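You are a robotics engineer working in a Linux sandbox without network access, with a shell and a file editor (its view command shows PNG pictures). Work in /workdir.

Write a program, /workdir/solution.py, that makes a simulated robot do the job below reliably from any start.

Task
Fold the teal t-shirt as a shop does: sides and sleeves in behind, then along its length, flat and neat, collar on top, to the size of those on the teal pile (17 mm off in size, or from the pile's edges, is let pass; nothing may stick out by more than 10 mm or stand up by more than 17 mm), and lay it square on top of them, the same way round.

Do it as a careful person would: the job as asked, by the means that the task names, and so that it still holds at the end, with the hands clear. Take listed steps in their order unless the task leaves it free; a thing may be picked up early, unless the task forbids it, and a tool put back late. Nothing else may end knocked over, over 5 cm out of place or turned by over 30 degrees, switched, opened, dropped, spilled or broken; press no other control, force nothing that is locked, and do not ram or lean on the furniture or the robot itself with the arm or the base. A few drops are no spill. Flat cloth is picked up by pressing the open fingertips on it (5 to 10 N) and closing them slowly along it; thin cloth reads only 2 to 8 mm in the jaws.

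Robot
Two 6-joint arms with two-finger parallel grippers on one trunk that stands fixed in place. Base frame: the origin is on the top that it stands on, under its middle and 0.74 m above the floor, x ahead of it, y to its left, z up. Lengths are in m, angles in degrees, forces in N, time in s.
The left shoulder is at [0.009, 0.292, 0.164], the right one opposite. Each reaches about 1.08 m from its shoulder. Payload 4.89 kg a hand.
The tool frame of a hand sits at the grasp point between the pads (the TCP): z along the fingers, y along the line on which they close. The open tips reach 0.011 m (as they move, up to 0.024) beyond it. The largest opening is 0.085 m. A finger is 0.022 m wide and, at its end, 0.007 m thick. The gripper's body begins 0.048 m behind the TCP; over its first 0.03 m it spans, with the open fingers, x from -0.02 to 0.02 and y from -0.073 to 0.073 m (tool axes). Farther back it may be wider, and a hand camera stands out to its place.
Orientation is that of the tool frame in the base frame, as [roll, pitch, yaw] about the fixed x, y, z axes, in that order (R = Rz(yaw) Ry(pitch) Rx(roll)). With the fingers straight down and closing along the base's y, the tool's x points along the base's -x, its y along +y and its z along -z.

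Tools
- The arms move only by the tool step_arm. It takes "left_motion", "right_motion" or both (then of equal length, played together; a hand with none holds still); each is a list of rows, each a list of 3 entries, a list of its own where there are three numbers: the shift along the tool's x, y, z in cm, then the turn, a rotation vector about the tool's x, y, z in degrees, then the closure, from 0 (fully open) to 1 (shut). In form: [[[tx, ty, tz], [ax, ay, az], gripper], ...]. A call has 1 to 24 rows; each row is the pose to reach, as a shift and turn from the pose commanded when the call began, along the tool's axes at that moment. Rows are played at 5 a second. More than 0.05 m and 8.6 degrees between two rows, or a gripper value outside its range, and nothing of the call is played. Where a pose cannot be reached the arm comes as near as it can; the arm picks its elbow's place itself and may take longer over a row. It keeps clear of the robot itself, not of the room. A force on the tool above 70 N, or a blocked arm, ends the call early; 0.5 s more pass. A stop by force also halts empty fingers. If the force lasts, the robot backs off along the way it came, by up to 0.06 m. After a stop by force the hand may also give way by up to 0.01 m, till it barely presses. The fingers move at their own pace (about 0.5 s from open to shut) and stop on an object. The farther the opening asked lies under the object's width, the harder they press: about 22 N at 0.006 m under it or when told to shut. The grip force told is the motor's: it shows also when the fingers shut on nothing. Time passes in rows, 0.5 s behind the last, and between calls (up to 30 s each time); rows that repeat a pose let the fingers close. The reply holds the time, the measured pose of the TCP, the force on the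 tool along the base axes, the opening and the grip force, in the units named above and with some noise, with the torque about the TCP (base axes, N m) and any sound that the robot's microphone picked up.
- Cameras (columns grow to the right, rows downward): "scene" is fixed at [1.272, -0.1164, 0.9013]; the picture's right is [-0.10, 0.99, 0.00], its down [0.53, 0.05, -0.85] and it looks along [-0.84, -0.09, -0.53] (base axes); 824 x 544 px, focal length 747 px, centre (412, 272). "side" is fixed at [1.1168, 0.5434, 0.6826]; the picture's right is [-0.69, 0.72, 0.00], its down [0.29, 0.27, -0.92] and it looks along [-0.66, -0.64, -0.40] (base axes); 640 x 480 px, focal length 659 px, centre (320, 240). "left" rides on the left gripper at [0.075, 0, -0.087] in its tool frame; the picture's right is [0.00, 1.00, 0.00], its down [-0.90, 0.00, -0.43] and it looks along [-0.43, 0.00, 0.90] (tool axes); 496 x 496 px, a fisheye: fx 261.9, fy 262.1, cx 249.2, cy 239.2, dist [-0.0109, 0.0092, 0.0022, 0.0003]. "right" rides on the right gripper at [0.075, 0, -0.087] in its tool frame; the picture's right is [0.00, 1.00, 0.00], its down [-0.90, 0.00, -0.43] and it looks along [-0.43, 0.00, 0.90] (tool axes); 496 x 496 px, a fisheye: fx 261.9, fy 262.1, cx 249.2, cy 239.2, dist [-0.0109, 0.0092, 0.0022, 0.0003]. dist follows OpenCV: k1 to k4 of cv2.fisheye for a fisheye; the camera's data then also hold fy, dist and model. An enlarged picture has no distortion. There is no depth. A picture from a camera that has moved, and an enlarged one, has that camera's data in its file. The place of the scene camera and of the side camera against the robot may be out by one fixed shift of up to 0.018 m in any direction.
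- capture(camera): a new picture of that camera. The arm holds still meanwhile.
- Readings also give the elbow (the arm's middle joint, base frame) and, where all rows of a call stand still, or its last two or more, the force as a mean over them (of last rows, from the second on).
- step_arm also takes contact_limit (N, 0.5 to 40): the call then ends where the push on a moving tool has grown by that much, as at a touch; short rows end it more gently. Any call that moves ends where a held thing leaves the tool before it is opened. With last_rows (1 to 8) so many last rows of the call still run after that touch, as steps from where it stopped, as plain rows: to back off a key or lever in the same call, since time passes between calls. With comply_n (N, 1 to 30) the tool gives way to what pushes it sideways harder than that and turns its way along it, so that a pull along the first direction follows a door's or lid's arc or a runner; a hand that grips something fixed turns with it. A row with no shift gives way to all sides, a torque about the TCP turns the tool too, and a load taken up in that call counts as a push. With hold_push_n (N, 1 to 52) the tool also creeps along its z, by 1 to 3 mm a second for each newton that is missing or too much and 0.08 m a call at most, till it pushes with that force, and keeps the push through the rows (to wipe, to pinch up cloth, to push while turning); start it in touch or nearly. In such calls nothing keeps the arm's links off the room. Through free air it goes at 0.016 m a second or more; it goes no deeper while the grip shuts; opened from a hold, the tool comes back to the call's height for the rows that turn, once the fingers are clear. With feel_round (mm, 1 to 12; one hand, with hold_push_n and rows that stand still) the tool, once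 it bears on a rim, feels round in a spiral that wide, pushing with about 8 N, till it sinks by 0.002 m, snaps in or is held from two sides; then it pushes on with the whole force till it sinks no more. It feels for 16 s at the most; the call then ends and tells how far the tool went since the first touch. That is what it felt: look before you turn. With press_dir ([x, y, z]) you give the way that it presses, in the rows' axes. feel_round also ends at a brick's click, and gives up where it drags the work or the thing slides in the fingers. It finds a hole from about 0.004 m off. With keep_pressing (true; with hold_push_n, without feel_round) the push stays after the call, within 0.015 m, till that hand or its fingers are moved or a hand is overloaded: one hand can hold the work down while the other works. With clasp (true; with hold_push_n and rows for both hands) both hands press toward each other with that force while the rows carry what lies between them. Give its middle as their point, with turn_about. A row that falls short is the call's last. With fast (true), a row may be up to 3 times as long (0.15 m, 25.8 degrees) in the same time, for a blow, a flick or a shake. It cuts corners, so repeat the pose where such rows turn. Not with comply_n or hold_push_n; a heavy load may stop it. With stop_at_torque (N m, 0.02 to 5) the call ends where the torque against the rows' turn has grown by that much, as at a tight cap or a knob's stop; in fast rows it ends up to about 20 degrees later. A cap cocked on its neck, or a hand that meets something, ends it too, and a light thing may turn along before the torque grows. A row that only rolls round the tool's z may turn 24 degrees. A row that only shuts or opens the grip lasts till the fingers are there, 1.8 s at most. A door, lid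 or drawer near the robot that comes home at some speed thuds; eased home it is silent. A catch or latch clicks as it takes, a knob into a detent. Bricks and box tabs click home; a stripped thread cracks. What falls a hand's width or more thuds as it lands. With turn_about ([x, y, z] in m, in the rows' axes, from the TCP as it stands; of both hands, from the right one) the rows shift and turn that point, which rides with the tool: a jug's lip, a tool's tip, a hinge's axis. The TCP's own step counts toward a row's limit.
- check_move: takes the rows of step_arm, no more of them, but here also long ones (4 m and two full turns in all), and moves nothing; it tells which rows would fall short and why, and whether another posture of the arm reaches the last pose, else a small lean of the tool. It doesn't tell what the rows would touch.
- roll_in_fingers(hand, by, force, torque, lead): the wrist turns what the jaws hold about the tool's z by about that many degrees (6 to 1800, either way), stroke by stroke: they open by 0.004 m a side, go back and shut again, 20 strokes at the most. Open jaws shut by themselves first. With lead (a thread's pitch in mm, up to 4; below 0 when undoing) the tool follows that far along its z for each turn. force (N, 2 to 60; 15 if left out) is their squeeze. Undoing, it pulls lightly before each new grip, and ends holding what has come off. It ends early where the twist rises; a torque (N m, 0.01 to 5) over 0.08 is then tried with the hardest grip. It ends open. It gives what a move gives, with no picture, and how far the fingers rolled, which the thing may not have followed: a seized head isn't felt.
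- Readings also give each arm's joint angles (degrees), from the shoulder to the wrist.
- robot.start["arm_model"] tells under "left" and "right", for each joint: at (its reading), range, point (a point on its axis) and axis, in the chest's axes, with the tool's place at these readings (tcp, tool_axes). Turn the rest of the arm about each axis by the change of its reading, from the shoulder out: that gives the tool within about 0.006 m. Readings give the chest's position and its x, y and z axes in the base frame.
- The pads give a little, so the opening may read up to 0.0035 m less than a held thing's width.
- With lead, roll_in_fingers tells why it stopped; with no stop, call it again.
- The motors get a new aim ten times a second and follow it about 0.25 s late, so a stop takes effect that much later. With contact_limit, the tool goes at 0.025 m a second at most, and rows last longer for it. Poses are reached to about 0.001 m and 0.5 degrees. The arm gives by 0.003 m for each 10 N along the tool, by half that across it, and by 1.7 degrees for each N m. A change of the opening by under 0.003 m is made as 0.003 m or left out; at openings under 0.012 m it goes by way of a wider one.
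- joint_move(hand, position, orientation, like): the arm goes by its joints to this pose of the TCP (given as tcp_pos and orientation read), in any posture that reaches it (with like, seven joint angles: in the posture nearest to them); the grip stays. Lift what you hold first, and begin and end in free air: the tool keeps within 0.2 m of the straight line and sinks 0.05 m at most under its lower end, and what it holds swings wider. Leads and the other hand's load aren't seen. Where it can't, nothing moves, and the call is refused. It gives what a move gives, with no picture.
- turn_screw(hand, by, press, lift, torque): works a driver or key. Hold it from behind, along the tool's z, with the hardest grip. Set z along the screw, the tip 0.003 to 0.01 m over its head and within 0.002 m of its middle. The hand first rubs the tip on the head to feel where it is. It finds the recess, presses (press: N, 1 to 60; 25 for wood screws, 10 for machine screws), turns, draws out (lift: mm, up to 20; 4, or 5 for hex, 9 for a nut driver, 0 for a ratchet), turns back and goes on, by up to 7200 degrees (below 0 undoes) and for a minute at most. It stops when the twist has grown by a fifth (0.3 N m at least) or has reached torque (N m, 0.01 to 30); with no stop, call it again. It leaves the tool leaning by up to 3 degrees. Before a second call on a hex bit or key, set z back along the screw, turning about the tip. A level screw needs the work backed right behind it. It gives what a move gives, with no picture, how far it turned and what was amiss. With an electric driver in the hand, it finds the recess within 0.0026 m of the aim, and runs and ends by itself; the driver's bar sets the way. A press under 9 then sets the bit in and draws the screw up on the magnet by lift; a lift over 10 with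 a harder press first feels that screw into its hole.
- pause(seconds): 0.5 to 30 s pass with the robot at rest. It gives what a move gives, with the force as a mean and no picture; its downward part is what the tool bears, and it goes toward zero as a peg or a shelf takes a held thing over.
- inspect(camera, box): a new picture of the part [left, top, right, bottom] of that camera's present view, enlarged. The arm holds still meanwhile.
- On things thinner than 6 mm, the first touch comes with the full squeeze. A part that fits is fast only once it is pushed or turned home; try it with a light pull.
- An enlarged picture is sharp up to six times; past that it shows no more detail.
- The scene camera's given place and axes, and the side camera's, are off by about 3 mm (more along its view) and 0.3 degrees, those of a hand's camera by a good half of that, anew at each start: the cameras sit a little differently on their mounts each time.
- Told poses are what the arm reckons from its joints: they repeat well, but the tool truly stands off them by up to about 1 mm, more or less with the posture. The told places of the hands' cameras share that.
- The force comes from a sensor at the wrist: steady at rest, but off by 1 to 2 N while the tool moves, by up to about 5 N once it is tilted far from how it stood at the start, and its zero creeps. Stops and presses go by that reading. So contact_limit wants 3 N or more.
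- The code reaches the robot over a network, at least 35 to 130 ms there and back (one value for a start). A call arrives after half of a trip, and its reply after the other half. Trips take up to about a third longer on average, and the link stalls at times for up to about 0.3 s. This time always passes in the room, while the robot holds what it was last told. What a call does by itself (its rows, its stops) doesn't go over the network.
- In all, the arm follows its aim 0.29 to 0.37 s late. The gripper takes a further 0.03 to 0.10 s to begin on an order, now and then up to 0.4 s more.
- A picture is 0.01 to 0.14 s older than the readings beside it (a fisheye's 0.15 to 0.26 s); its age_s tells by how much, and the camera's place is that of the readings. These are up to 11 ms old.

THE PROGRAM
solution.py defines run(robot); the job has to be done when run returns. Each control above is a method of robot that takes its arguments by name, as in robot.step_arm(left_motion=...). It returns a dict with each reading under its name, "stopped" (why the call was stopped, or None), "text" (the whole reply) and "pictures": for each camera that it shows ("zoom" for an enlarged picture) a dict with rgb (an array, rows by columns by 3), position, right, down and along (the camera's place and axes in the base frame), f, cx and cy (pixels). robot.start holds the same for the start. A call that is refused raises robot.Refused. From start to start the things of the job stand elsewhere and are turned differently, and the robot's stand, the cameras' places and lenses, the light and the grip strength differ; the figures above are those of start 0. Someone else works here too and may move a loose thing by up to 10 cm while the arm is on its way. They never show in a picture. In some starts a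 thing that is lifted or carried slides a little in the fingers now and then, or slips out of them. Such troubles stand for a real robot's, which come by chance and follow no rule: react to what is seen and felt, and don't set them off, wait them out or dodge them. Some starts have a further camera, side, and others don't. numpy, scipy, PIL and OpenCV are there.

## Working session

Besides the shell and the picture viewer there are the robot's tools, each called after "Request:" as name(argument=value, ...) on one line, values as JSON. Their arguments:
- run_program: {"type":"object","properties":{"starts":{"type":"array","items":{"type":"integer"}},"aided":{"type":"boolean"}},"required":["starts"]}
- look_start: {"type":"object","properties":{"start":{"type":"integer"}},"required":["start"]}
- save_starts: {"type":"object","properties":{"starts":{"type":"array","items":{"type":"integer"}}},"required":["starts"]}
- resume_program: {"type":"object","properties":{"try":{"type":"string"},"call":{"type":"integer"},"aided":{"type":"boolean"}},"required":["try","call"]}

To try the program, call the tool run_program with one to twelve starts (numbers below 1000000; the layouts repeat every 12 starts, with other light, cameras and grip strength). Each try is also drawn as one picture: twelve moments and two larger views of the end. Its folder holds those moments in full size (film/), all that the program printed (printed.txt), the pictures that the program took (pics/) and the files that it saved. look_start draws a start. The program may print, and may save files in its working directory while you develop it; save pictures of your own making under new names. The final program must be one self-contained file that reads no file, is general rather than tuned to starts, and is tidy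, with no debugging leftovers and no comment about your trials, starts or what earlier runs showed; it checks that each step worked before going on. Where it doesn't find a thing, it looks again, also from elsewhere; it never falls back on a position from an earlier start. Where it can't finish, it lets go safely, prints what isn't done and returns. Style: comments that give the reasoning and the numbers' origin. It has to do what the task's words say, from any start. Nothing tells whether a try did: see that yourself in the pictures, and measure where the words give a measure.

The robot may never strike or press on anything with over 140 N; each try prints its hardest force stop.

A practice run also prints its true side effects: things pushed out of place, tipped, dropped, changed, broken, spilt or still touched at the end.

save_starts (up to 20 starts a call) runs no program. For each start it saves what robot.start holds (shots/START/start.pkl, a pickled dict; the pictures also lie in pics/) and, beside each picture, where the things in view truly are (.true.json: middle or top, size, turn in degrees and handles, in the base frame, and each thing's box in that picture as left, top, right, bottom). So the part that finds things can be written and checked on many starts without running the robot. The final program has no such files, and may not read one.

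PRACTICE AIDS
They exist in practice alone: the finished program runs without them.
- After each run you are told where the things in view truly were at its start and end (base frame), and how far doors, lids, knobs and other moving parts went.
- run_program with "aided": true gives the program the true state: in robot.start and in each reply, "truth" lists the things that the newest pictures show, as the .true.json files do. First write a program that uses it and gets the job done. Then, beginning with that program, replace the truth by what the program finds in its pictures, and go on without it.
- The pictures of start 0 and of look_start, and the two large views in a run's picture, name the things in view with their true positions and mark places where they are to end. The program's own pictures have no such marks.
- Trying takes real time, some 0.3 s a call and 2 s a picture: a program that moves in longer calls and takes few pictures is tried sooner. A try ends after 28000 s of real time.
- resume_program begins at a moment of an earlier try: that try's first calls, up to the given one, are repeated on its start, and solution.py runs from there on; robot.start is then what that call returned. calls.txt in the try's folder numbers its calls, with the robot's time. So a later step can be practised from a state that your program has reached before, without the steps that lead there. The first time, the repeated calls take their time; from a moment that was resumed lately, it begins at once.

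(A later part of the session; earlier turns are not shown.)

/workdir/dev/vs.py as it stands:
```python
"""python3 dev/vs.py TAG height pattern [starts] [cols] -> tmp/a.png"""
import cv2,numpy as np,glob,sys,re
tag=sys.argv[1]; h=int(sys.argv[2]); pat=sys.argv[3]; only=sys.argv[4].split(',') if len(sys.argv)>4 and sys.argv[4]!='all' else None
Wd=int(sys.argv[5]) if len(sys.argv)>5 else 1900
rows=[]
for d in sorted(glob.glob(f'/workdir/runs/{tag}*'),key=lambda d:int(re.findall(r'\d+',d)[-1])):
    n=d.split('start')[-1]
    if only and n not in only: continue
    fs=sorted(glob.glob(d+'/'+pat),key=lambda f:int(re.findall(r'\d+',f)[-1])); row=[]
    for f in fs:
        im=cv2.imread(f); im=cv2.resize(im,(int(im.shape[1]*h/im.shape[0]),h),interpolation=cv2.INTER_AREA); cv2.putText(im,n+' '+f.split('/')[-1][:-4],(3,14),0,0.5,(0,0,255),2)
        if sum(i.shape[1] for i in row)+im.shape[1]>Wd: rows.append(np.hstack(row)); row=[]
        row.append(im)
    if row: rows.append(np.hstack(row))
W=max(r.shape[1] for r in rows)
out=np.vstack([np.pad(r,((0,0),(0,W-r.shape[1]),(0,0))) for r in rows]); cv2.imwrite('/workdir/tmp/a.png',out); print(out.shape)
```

```bash
cd /workdir; python3 dev/vs.py 020 170 'v[0-9]*.jpg' 0,1,2,3,8,11 1900; for n in 0 1 2 3 8 11; do echo == $n; grep -E '^(V|hems|lie|length|side|strip|EDGES (refit|packet|placed)|TROUBLE|TRUTH shot|Trace)' runs/020_start$n/log.txt | cut -c1-200 | grep -v '^lie 0.[0-4]'; done
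```

```text
(2040, 1837, 3)
== 0
V {'n': 0, 'tries': 4, 'rounds': 3, 'until': 200, 'lax': 0.05, 'zlay': (0.15, 0.07), 'clear': 0.04, 'bite': 0.022}
hems (0.952 0.928)
lie 0.901 2.299 True ((0.863 0.716) (0.998 0.994) (0.960 0.780)) 1.011
length 0.422 0.510+0.101j
side 0.863 0.998
EDGES refit 0.510+0.097j -174.9 sides -92/150 -93/150 -95/149 -94/148 -94/147 -88/145 -91/177 -91/204 -90/132 -88/96 ends -12/398 -9/413 -5/409 -1/414 1/396
side 0.725 0.993
EDGES refit 0.515+0.107j -177.2 sides -91/84 -91/90 -93/92 -91/94 -91/96 -85/95 -91/87 -91/87 -92/103 -94/92 ends -9/401 -7/411 -4/411 -4/415 0/397
strip 0.780 0.014 0.432 0.199
EDGES packet 0.271+0.096j -175.3 sides -97/99 -95/93 -93/93 -93/111 -88/105 ends 0/209 0/228 -1/221 0/232 2/212
TRUTH shot 11 top 0.045
EDGES packet 0.223+0.009j -4.406 sides -94/95 -93/89 -92/90 -91/106 -88/104 ends 0/213 0/233 -1/228 0/238 3/215
TRUTH shot 14 top 0.048
TRUTH shot 16 top 0.315
TRUTH shot 18 top 0.077
EDGES placed 0.497-0.290j 179.2 sides -100/91 -120/108 -111/114 -119/107 -112/104 ends -15/218 -16/215 -11/217 -2/222 1/215
TRUTH shot 21 top 0.077
== 1
V {'n': 1, 'tries': 4, 'rounds': 3, 'until': 200, 'lax': 0.05, 'zlay': (0.13, 0.03), 'clear': 0.08, 'bite': 0.022}
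hems (0.986 0.996)
lie 0.916 5.426 True ((0.863 0.886) (0.995 0.997) (0.968 0.000)) 1.053
hems (0.997 0.980)
lie 0.928 3.866 True ((0.849 0.925) (0.962 0.998) (0.958 0.900)) 1.034
length 0.422 0.526+0.072j
side 0.849 0.962
EDGES refit 0.527+0.064j -176.1 sides -91/150 -93/150 -94/153 -96/154 -94/155 -93/155 -89/210 -89/236 -90/204 -88/130 ends -13/401 -11/419 -5/404 -2/421 0/407
side 0.926 0.995
EDGES refit 0.535+0.070j -179.6 sides -95/91 -95/94 -96/96 -96/97 -95/97 -94/99 -92/95 -93/91 -95/95 -93/90 ends -13/409 -9/419 -8/409 -4/423 -4/411
strip 0.780 0.017 0.441 0.197
EDGES packet 0.306+0.074j -177.6 sides -101/101 -100/99 -99/96 -96/96 ends -1/198 0/206 -1/194 0/206 0/195
TRUTH shot 13 top 0.034
EDGES packet 0.225-0.029j 14.7 sides -98/101 -99/100 -98/97 -96/96 -99/92 ends 0/197 0/205 -1/196 0/207 0/197
TRUTH shot 16 top 0.031
TRUTH shot 18 top 0.320
TRUTH shot 20 top 0.077
EDGES placed 0.496-0.298j -173.3 sides -106/95 -113/100 -118/104 -121/100 -112/96 ends -8/201 -13/211 -18/203 -18/203 -19/201
TRUTH shot 23 top 0.077
== 2
V {'n': 2, 'tries': 4, 'rounds': 3, 'until': 200, 'lax': 0.05, 'zlay': (0.16, 0.03), 'clear': 0.04, 'bite': 0.032}
hems (0.972 0.989)
lie 0.971 4.082 True ((0.770 0.868) (0.999 0.985) (0.839 0.000)) 1.013
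hems (0.986 0.989)
lie 0.952 4.005 True ((0.869 0.824) (0.999 0.969) (0.000 0.911)) 1.040
hems (0.957 0.946)
TROUBLE the shirt did not come to lie flat
lie 0.854 0.153 True ((0.865 0.835) (0.999 0.939) (0.938 0.967)) 1.077
length 0.430 0.543+0.018j
side 0.865 0.999
EDGES refit 0.540+0.009j -178.2 sides -92/156 -92/154 -94/152 -94/152 -93/152 -92/152 -90/198 -92/232 -92/219 -88/146 ends -13/404 -10/418 -9/415 -8/424 -6/409
side 0.833 0.919
EDGES refit 0.539+0.012j -179.2 sides -88/88 -89/90 -92/91 -91/92 -92/92 -92/92 -92/91 -96/93 -94/95 -88/94 ends -16/400 -15/416 -13/410 -13/424 -16/404
strip 0.747 0.017 0.441 0.192
EDGES packet 0.305+0.020j -176.0 sides -95/94 -93/93 -93/93 -92/91 -89/91 ends 0/202 0/218 -1/215 0/226 1/209
TRUTH shot 15 top 0.040
EDGES packet 0.220+0.012j -7.946 sides -94/93 -91/92 -94/92 -92/91 -88/90 ends 1/204 0/222 -1/220 0/230 0/213
TRUTH shot 18 top 0.034
TRUTH shot 20 top 0.324
TRUTH shot 22 top 0.084
EDGES placed 0.419-0.370j -179.2 sides -90/96 -94/96 -100/97 -105/99 ends -25/177 -29/193 -30/185 -23/195 -22/180
TRUTH shot 25 top 0.084
== 3
V {'n': 3, 'tries': 4, 'rounds': 3, 'until': 200, 'lax': 0.05, 'zlay': (0.15, 0.07), 'clear': 0.08, 'bite': 0.032}
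hems (0.993 0.999)
lie 0.947 2.479 True ((0.910 0.904) (0.999 0.997) (0.976 0.982)) 1.049
length 0.424 0.514+0.009j
side 0.910 0.999
EDGES refit 0.510-0.001j -178.1 sides -87/161 -91/158 -94/157 -96/157 -96/154 -96/154 -93/209 -91/238 -90/191 -87/130 ends -8/406 -8/420 -7/407 -7/420 -6/403
side 0.941 0.995
EDGES refit 0.514+0.014j -179.3 sides -89/92 -92/93 -96/96 -97/97 -97/96 -96/94 -94/89 -91/93 -91/92 -87/88 ends -8/410 -6/424 -7/412 -8/417 -11/400
strip 0.779 0.017 0.436 0.195
EDGES packet 0.290+0.012j -179.5 sides -96/95 -94/94 -92/92 -92/92 -89/90 ends 1/201 0/216 -1/205 0/214 1/193
TRUTH shot 11 top 0.039
EDGES packet 0.224+0.018j -14.8 sides -94/94 -92/91 -90/90 -90/89 -87/87 ends 1/202 0/217 -1/208 0/219 1/197
TRUTH shot 14 top 0.040
TRUTH shot 16 top 0.326
TRUTH shot 18 top 0.086
EDGES placed 0.478-0.468j 178.4 sides -89/95 -90/97 -93/102 -91/100 ends -33/178 -37/197 -36/188 -32/199 -33/184
TRUTH shot 21 top 0.089
== 8
V {'n': 8, 'tries': 4, 'rounds': 3, 'until': 200, 'lax': 0.05, 'zlay': (0.16, 0.03), 'clear': 0.04, 'bite': 0.022}
hems (0.997 0.999)
lie 0.879 1.720 True ((0.870 0.849) (0.996 0.999) (0.981 0.963)) 1.058
length 0.430 0.512+0.046j
side 0.870 0.996
EDGES refit 0.508+0.023j -178.8 sides -89/143 -93/143 -95/144 -95/145 -93/145 -94/144 -92/187 -91/216 -89/158 -88/121 ends -17/400 -13/418 -9/412 -6/421 -7/401
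side 0.841 0.998
EDGES refit 0.505+0.026j 179.0 sides -92/89 -94/94 -95/96 -94/94 -92/93 -92/95 -90/92 -88/86 -88/85 -88/91 ends -15/400 -11/418 -11/413 -8/423 -10/404
strip 0.730 0.015 0.439 0.192
EDGES packet 0.264+0.039j -177.6 sides -95/98 -93/96 -92/91 -93/88 -92/93 ends 8/206 3/226 -2/219 -2/215 -2/209
TRUTH shot 11 top 0.045
EDGES packet 0.226+0.015j -10.3 sides -94/97 -92/95 -92/89 -92/88 -90/91 ends 7/208 3/228 -2/223 -3/234 -2/213
TRUTH shot 14 top 0.041
TRUTH shot 16 top 0.315
TRUTH shot 18 top 0.078
EDGES placed 0.487-0.356j 173.3 sides -97/86 -104/97 -115/106 -114/116 -114/112 ends -6/208 -8/219 -5/208 -2/219 13/212
TRUTH shot 21 top 0.079
== 11
V {'n': 11, 'tries': 4, 'rounds': 3, 'until': 200, 'lax': 0.05, 'zlay': (0.16, 0.03), 'clear': 0.08, 'bite': 0.032}
hems (0.995 0.999)
lie 0.861 2.351 True ((0.768 0.979) (0.999 0.999) (0.849 0.981)) 1.015
length 0.426 0.503+0.062j
side 0.768 0.999
EDGES refit 0.503+0.063j -178.4 sides -88/161 -90/160 -94/160 -96/160 -96/160 -95/160 -93/212 -92/246 -93/201 -84/142 ends -7/397 -8/427 -7/412 -7/421 -7/406
side 0.983 0.999
EDGES refit 0.504+0.083j 177.3 sides -89/92 -91/93 -94/94 -96/93 -95/94 -96/93 -95/94 -97/96 -99/98 -88/97 ends -7/400 -6/426 -7/413 -8/419 -11/406
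strip 0.773 0.016 0.441 0.198
EDGES packet 0.271+0.108j -177.3 sides -95/94 -96/95 -95/98 -97/98 -93/97 ends 0/188 0/210 -2/202 1/208 2/203
TRUTH shot 11 top 0.041
EDGES packet 0.227+0.032j -17.3 sides -94/93 -95/94 -95/96 -96/98 -89/96 ends 0/192 0/212 -2/206 1/213 2/199
TRUTH shot 14 top 0.038
TRUTH shot 16 top 0.321
TRUTH shot 18 top 0.082
EDGES placed 0.491-0.359j 169.8 sides -100/97 -105/98 -111/101 -117/105 -107/95 ends -13/201 -20/207 -23/200 -21/206 -19/194
TRUTH shot 21 top 0.082
```

View /workdir/tmp/a.png

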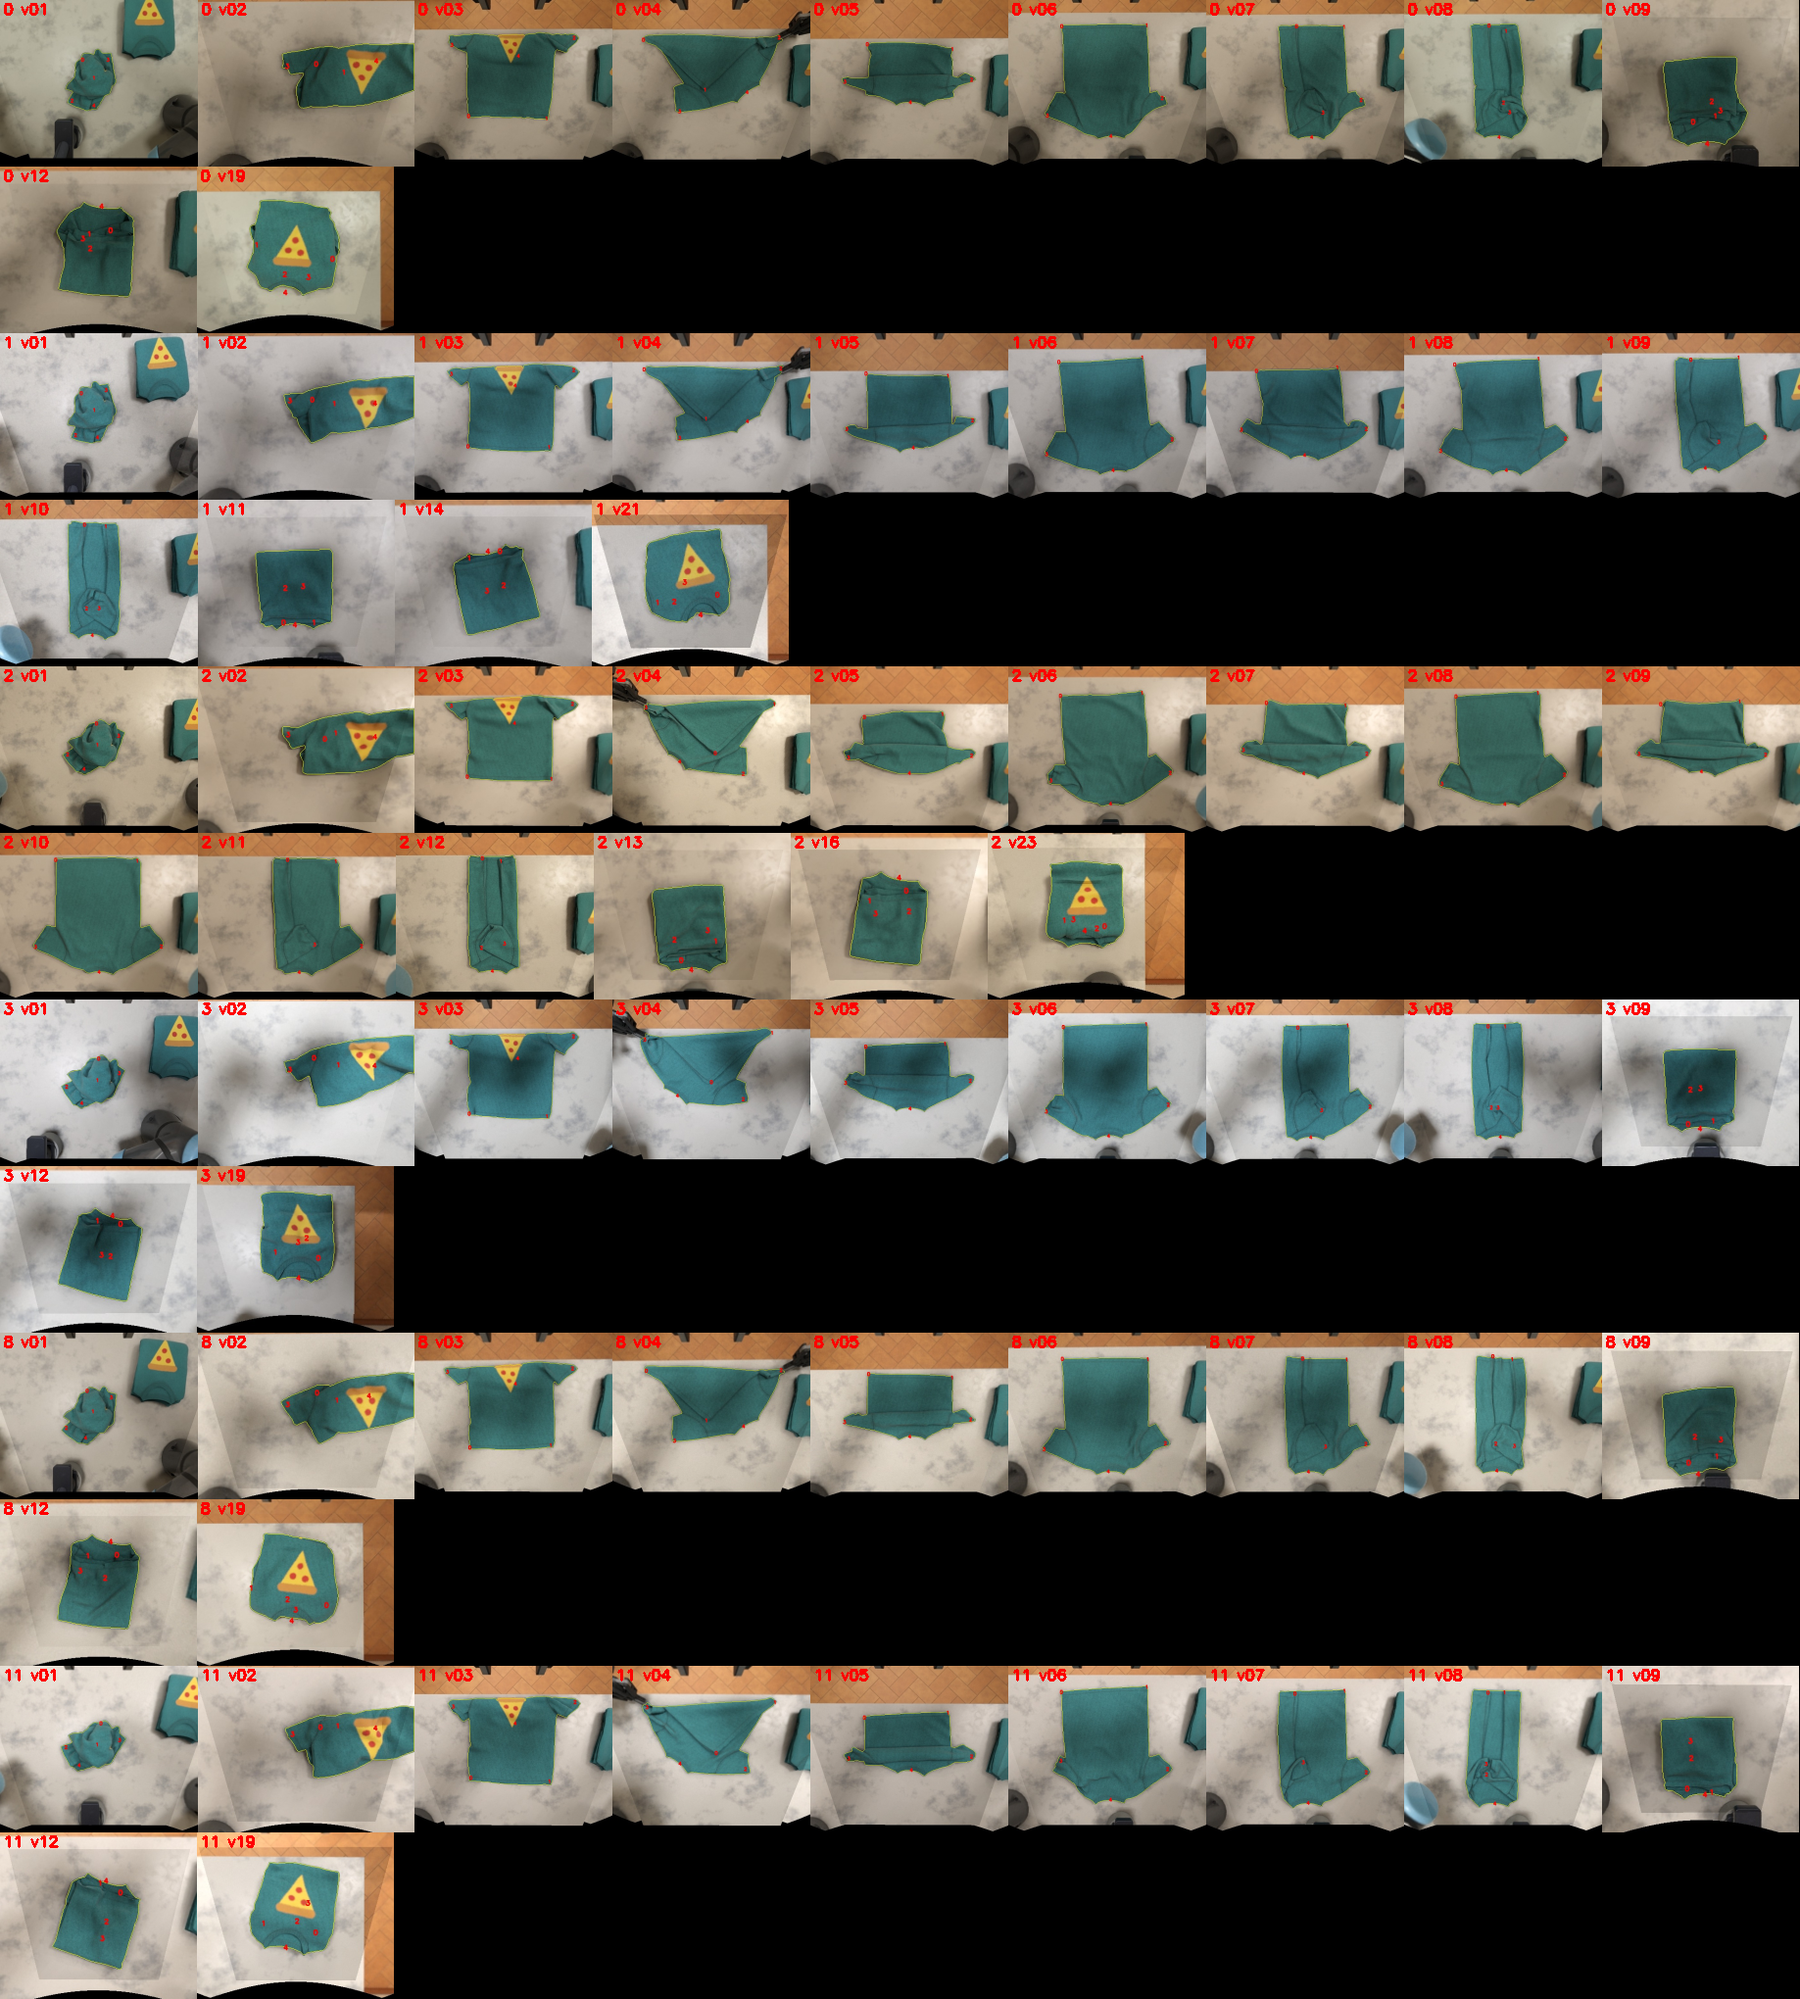

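```bash
cd /workdir; ls runs/020_start3/*.jpg | xargs -n1 basename | tr '\n' ' '; python3 - <<'E'
import cv2,numpy as np,glob
rows=[]
for n in (0,1,2,3,8,11):
    fs=sorted(glob.glob(f'/workdir/runs/020_start{n}/s*.jpg'))[2:]
    fs=[f for f in fs]
    row=[]
    for f in fs[1::2] if len(fs)>=8 else fs:
        im=cv2.imread(f); im=cv2.resize(im,(375,300),interpolation=cv2.INTER_AREA); cv2.putText(im,f'{n} '+f[-7:-4],(3,14),0,0.5,(0,0,255),2); row.append(im)
    v=sorted(glob.glob(f'/workdir/runs/020_start{n}/v*.jpg'))[-1]; im=cv2.imread(v); H,W=im.shape[:2]; row.append(cv2.resize(im[40:-40,W//2-H//2+40:W//2+H//2-40],(300,300)))
    rows.append(np.hstack(row))
W=max(r.shape[1] for r in rows)
cv2.imwrite('/workdir/tmp/a.png',np.vstack([np.pad(r,((0,0),(0,W-r.shape[1]),(0,0))) for r in rows]))
E
```

```text
s10.jpg s11.jpg s13.jpg s14.jpg s15.jpg s16.jpg s17.jpg s18.jpg s20.jpg s21.jpg v01.jpg v02.jpg v03.jpg v04.jpg v05.jpg v06.jpg v07.jpg v08.jpg v09.jpg v12.jpg v19.jpg 
```

View /workdir/tmp/a.png

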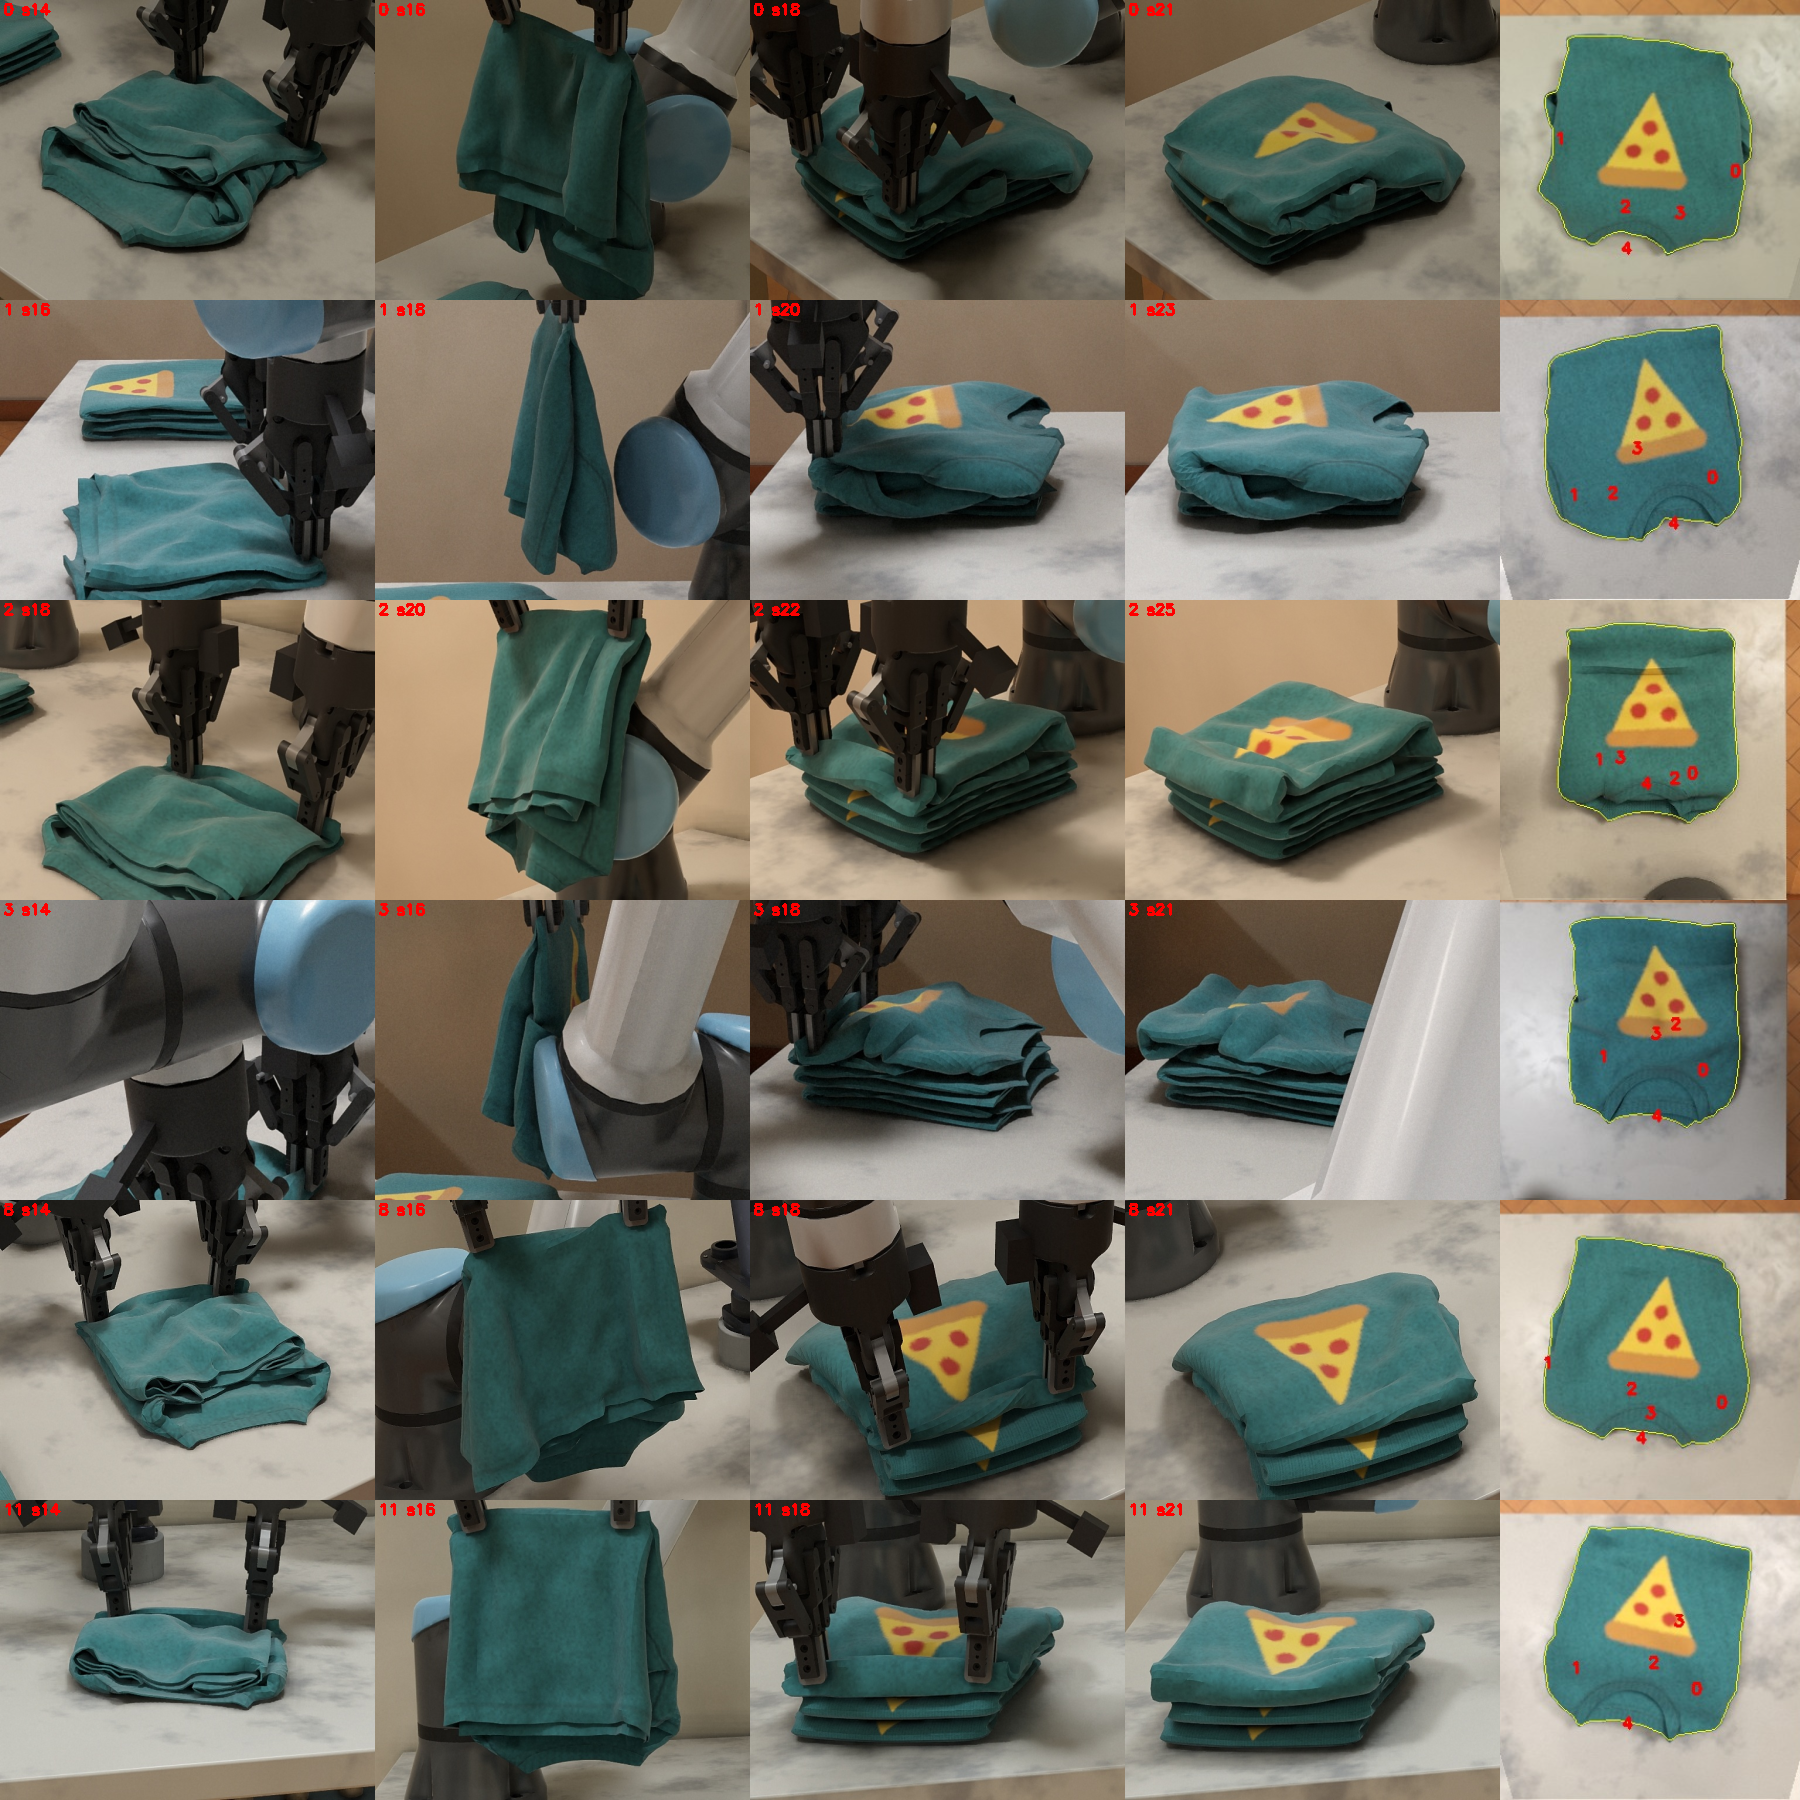

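```bash
cd /workdir; python3 dev/vs.py 020 150 'v[0-9]*.jpg' 4,5,6,7,9,10 1900; for n in 4 5 6 7 9 10; do echo == $n; grep -E '^(V|hems|lie|length|side|strip|EDGES (packet|placed)|TROUBLE|TEXT \(.*short|STRAIN|shift|pile|Trace)' runs/020_start$n/log.txt | cut -c1-170 | grep -v '^lie 0.[0-2]'; done
```

```text
(1800, 1854, 3)
== 4
V {'n': 4, 'tries': 4, 'rounds': 3, 'until': 200, 'lax': 0.05, 'zlay': (0.13, 0.03), 'clear': 0.04, 'bite': 0.022}
hems (0.928 0.998)
lie 0.706 3.228 False ((0.521 0.821) (0.997 0.997) (0.000 0.856)) 0.876
hems (0.795 0.873)
lie 0.903 2.095 False ((0.850 0.860) (0.978 0.999) (0.965 0.916)) 1.027
hems (0.952 0.951)
TROUBLE the shirt did not come to lie flat
== 5
V {'n': 5, 'tries': 4, 'rounds': 3, 'until': 200, 'lax': 0.05, 'zlay': (0.16, 0.03), 'clear': 0.08, 'bite': 0.022}
hems (0.692 0.919)
lie 0.349 1.152 False ((0.593 0.631) (0.000 0.000) (0.983 0.995)) 0.616
TROUBLE stopped in row 4 (left hand): the held thing left the tool; the commanded pose is now the measured one
hems (0.995 0.994)
lie 0.948 2.214 True ((0.865 0.898) (0.992 0.993) (0.930 0.971)) 1.039
length 0.412 0.487+0.014j
side 0.865 0.992
side 0.895 0.997
strip 0.777 0.015 0.442 0.199
TROUBLE stopped in row 2 (left hand): the arm was blocked (arm near the robot's body); the commanded pose is now the measured one
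== 6
V {'n': 6, 'tries': 4, 'rounds': 3, 'until': 200, 'lax': 0.05, 'zlay': (0.15, 0.07), 'clear': 0.04, 'bite': 0.032}
hems (0.998 0.996)
TROUBLE the fingers did not get hold of the cloth
lie 0.312 0.019 False ((0.593 0.654) (0.000 0.000) (0.977 0.927)) 0.526
hems (0.875 0.936)
lie 0.905 0.512 True ((0.845 0.718) (0.958 0.918) (0.933 0.000)) 0.960
hems (0.994 0.977)
lie 0.925 4.076 True ((0.843 0.897) (0.988 0.996) (0.967 0.985)) 1.016
length 0.407 0.486+0.111j
side 0.843 0.988
side 0.898 0.995
strip 0.844 0.015 0.432 0.198
EDGES packet 0.260+0.109j 172.9 sides -98/105 -97/97 -98/101 -98/101 -94/96 ends 2/221 0/232 -3/221 -1/232 4/216
shift 0.030+0.000j
pile 0.296-0.274j -154.3 (((0.296 -0.271 0.031) 205.0) ((0.297 -0.260 0.010) 205.0))
EDGES packet 0.233-0.006j 29.4 sides -97/106 -97/96 -98/100 -97/101 -94/96 ends 2/224 0/233 -3/225 -1/234 4/220
pile 0.296-0.273j -154.1 (((0.296 -0.271 0.031) 205.0) ((0.297 -0.260 0.010) 205.0))
pile 0.296-0.273j -154.1 (((0.303 -0.267 0.031) 206.0) ((0.304 -0.256 0.010) 206.0))
EDGES placed 0.399-0.223j -154.1 sides -110/100 -114/103 -132/105 -128/106 -114/102 ends -16/198 -22/208 -22/198 -18/216 -15/211
TROUBLE the pile is not to be seen
== 7
V {'n': 7, 'tries': 4, 'rounds': 3, 'until': 200, 'lax': 0.05, 'zlay': (0.13, 0.03), 'clear': 0.08, 'bite': 0.032}
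hems (0.975 0.997)
lie 0.924 1.921 True ((0.895 0.977) (0.994 0.996) (0.000 0.955)) 1.024
hems (0.992 0.998)
lie 0.828 -1.507 True ((0.772 0.790) (0.998 0.997) (0.000 0.000)) 0.943
hems (0.991 0.999)
TROUBLE the shirt did not come to lie flat
lie 0.949 0.527 True ((0.935 0.957) (0.999 0.998) (0.959 0.935)) 1.029
length 0.416 0.527-0.000j
side 0.935 0.999
side 0.943 0.997
strip 0.826 0.012 0.433 0.194
EDGES packet 0.306+0.012j 178.7 sides -99/98 -95/94 -95/93 -89/93 -89/91 ends 0/191 -1/203 -1/200 0/214 1/197
shift 0.090-0.250j
pile 0.352+0.397j 5.382 (((0.350 0.395 0.031) 5.000) ((0.362 0.403 0.010) 2.000))
EDGES packet 0.448+0.013j -173.7 sides -98/99 -94/93 -94/93 -88/93 -90/90 ends 0/192 -1/208 -1/201 0/213 2/198
pile 0.353+0.395j 5.238 (((0.350 0.395 0.031) 5.000) ((0.362 0.403 0.010) 2.000))
pile 0.353+0.395j 5.238 (((0.329 0.393 0.031) 4.000) ((0.341 0.400 0.010) 2.000))
EDGES placed 0.239+0.385j 5.238 sides -90/97 -98/97 -106/98 -104/95 ends -33/188 -35/201 -31/188 -30/198 -37/182
pile 0.311+0.655j 8.432 (((0.302 0.641 0.031) 9.000) ((0.312 0.647 0.010) 7.000))
pile 0.285+0.653j 7.076 (((0.275 0.639 0.031) 8.000) ((0.285 0.644 0.010) 5.000))
== 9
V {'n': 9, 'tries': 4, 'rounds': 3, 'until': 200, 'lax': 0.05, 'zlay': (0.15, 0.07), 'clear': 0.08, 'bite': 0.022}
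hems (0.992 0.983)
lie 0.911 2.868 True ((0.860 0.852) (0.974 0.999) (0.963 0.959)) 1.048
length 0.421 0.510-0.146j
side 0.860 0.974
TEXT (left hand out of reach, approached as far as the arm can: row 2 (row 2: the arm would meet the other arm; short by 0.014 m and 0.0 degrees))
TROUBLE a hand fell short of its aim
TEXT (left hand out of reach, approached as far as the arm can: row 2 (row 2: the arm would meet the other arm; short by 0.015 m and 0.0 degrees))
lie 0.478 -4.576 False ((0.000 0.854) (0.961 0.000) (0.687 0.969)) 0.809
hems (0.955 0.854)
lie 0.887 -1.322 True ((0.653 0.745) (0.999 0.970) (0.000 0.000)) 0.953
hems (0.986 0.849)
lie 0.945 -2.261 True ((0.680 0.915) (0.999 0.993) (0.000 0.839)) 1.017
hems (0.993 0.996)
TROUBLE the shirt did not come to lie flat
== 10
V {'n': 10, 'tries': 4, 'rounds': 3, 'until': 200, 'lax': 0.05, 'zlay': (0.13, 0.03), 'clear': 0.04, 'bite': 0.032}
hems (0.999 0.989)
lie 0.894 0.116 True ((0.875 0.784) (1.000 0.999) (0.920 0.000)) 0.961
hems (0.999 0.989)
lie 0.836 -5.685 True ((0.860 0.929) (0.997 0.999) (0.000 0.000)) 0.958
hems (0.999 0.994)
TROUBLE the shirt did not come to lie flat
lie 0.811 -4.871 True ((0.900 0.817) (0.999 0.999) (0.815 0.000)) 0.940
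hems (0.997 0.995)
lie 0.896 -0.443 True ((0.869 0.898) (0.999 0.998) (0.956 0.000)) 1.027
hems (0.996 0.988)
lie 0.846 2.263 True ((0.861 0.809) (0.999 0.999) (0.975 0.979)) 1.084
length 0.427 0.513+0.098j
side 0.861 0.999
side 0.801 0.999
strip 0.765 0.021 0.442 0.192
EDGES packet 0.263+0.124j -174.1 sides -91/94 -94/93 -95/93 -93/94 -93/93 ends 2/213 0/231 -2/223 0/235 0/219
shift 0.030+0.000j
TROUBLE stopped in row 10 (right hand): the arm was blocked (forearm on something outside); the commanded pose is now the measured one
```

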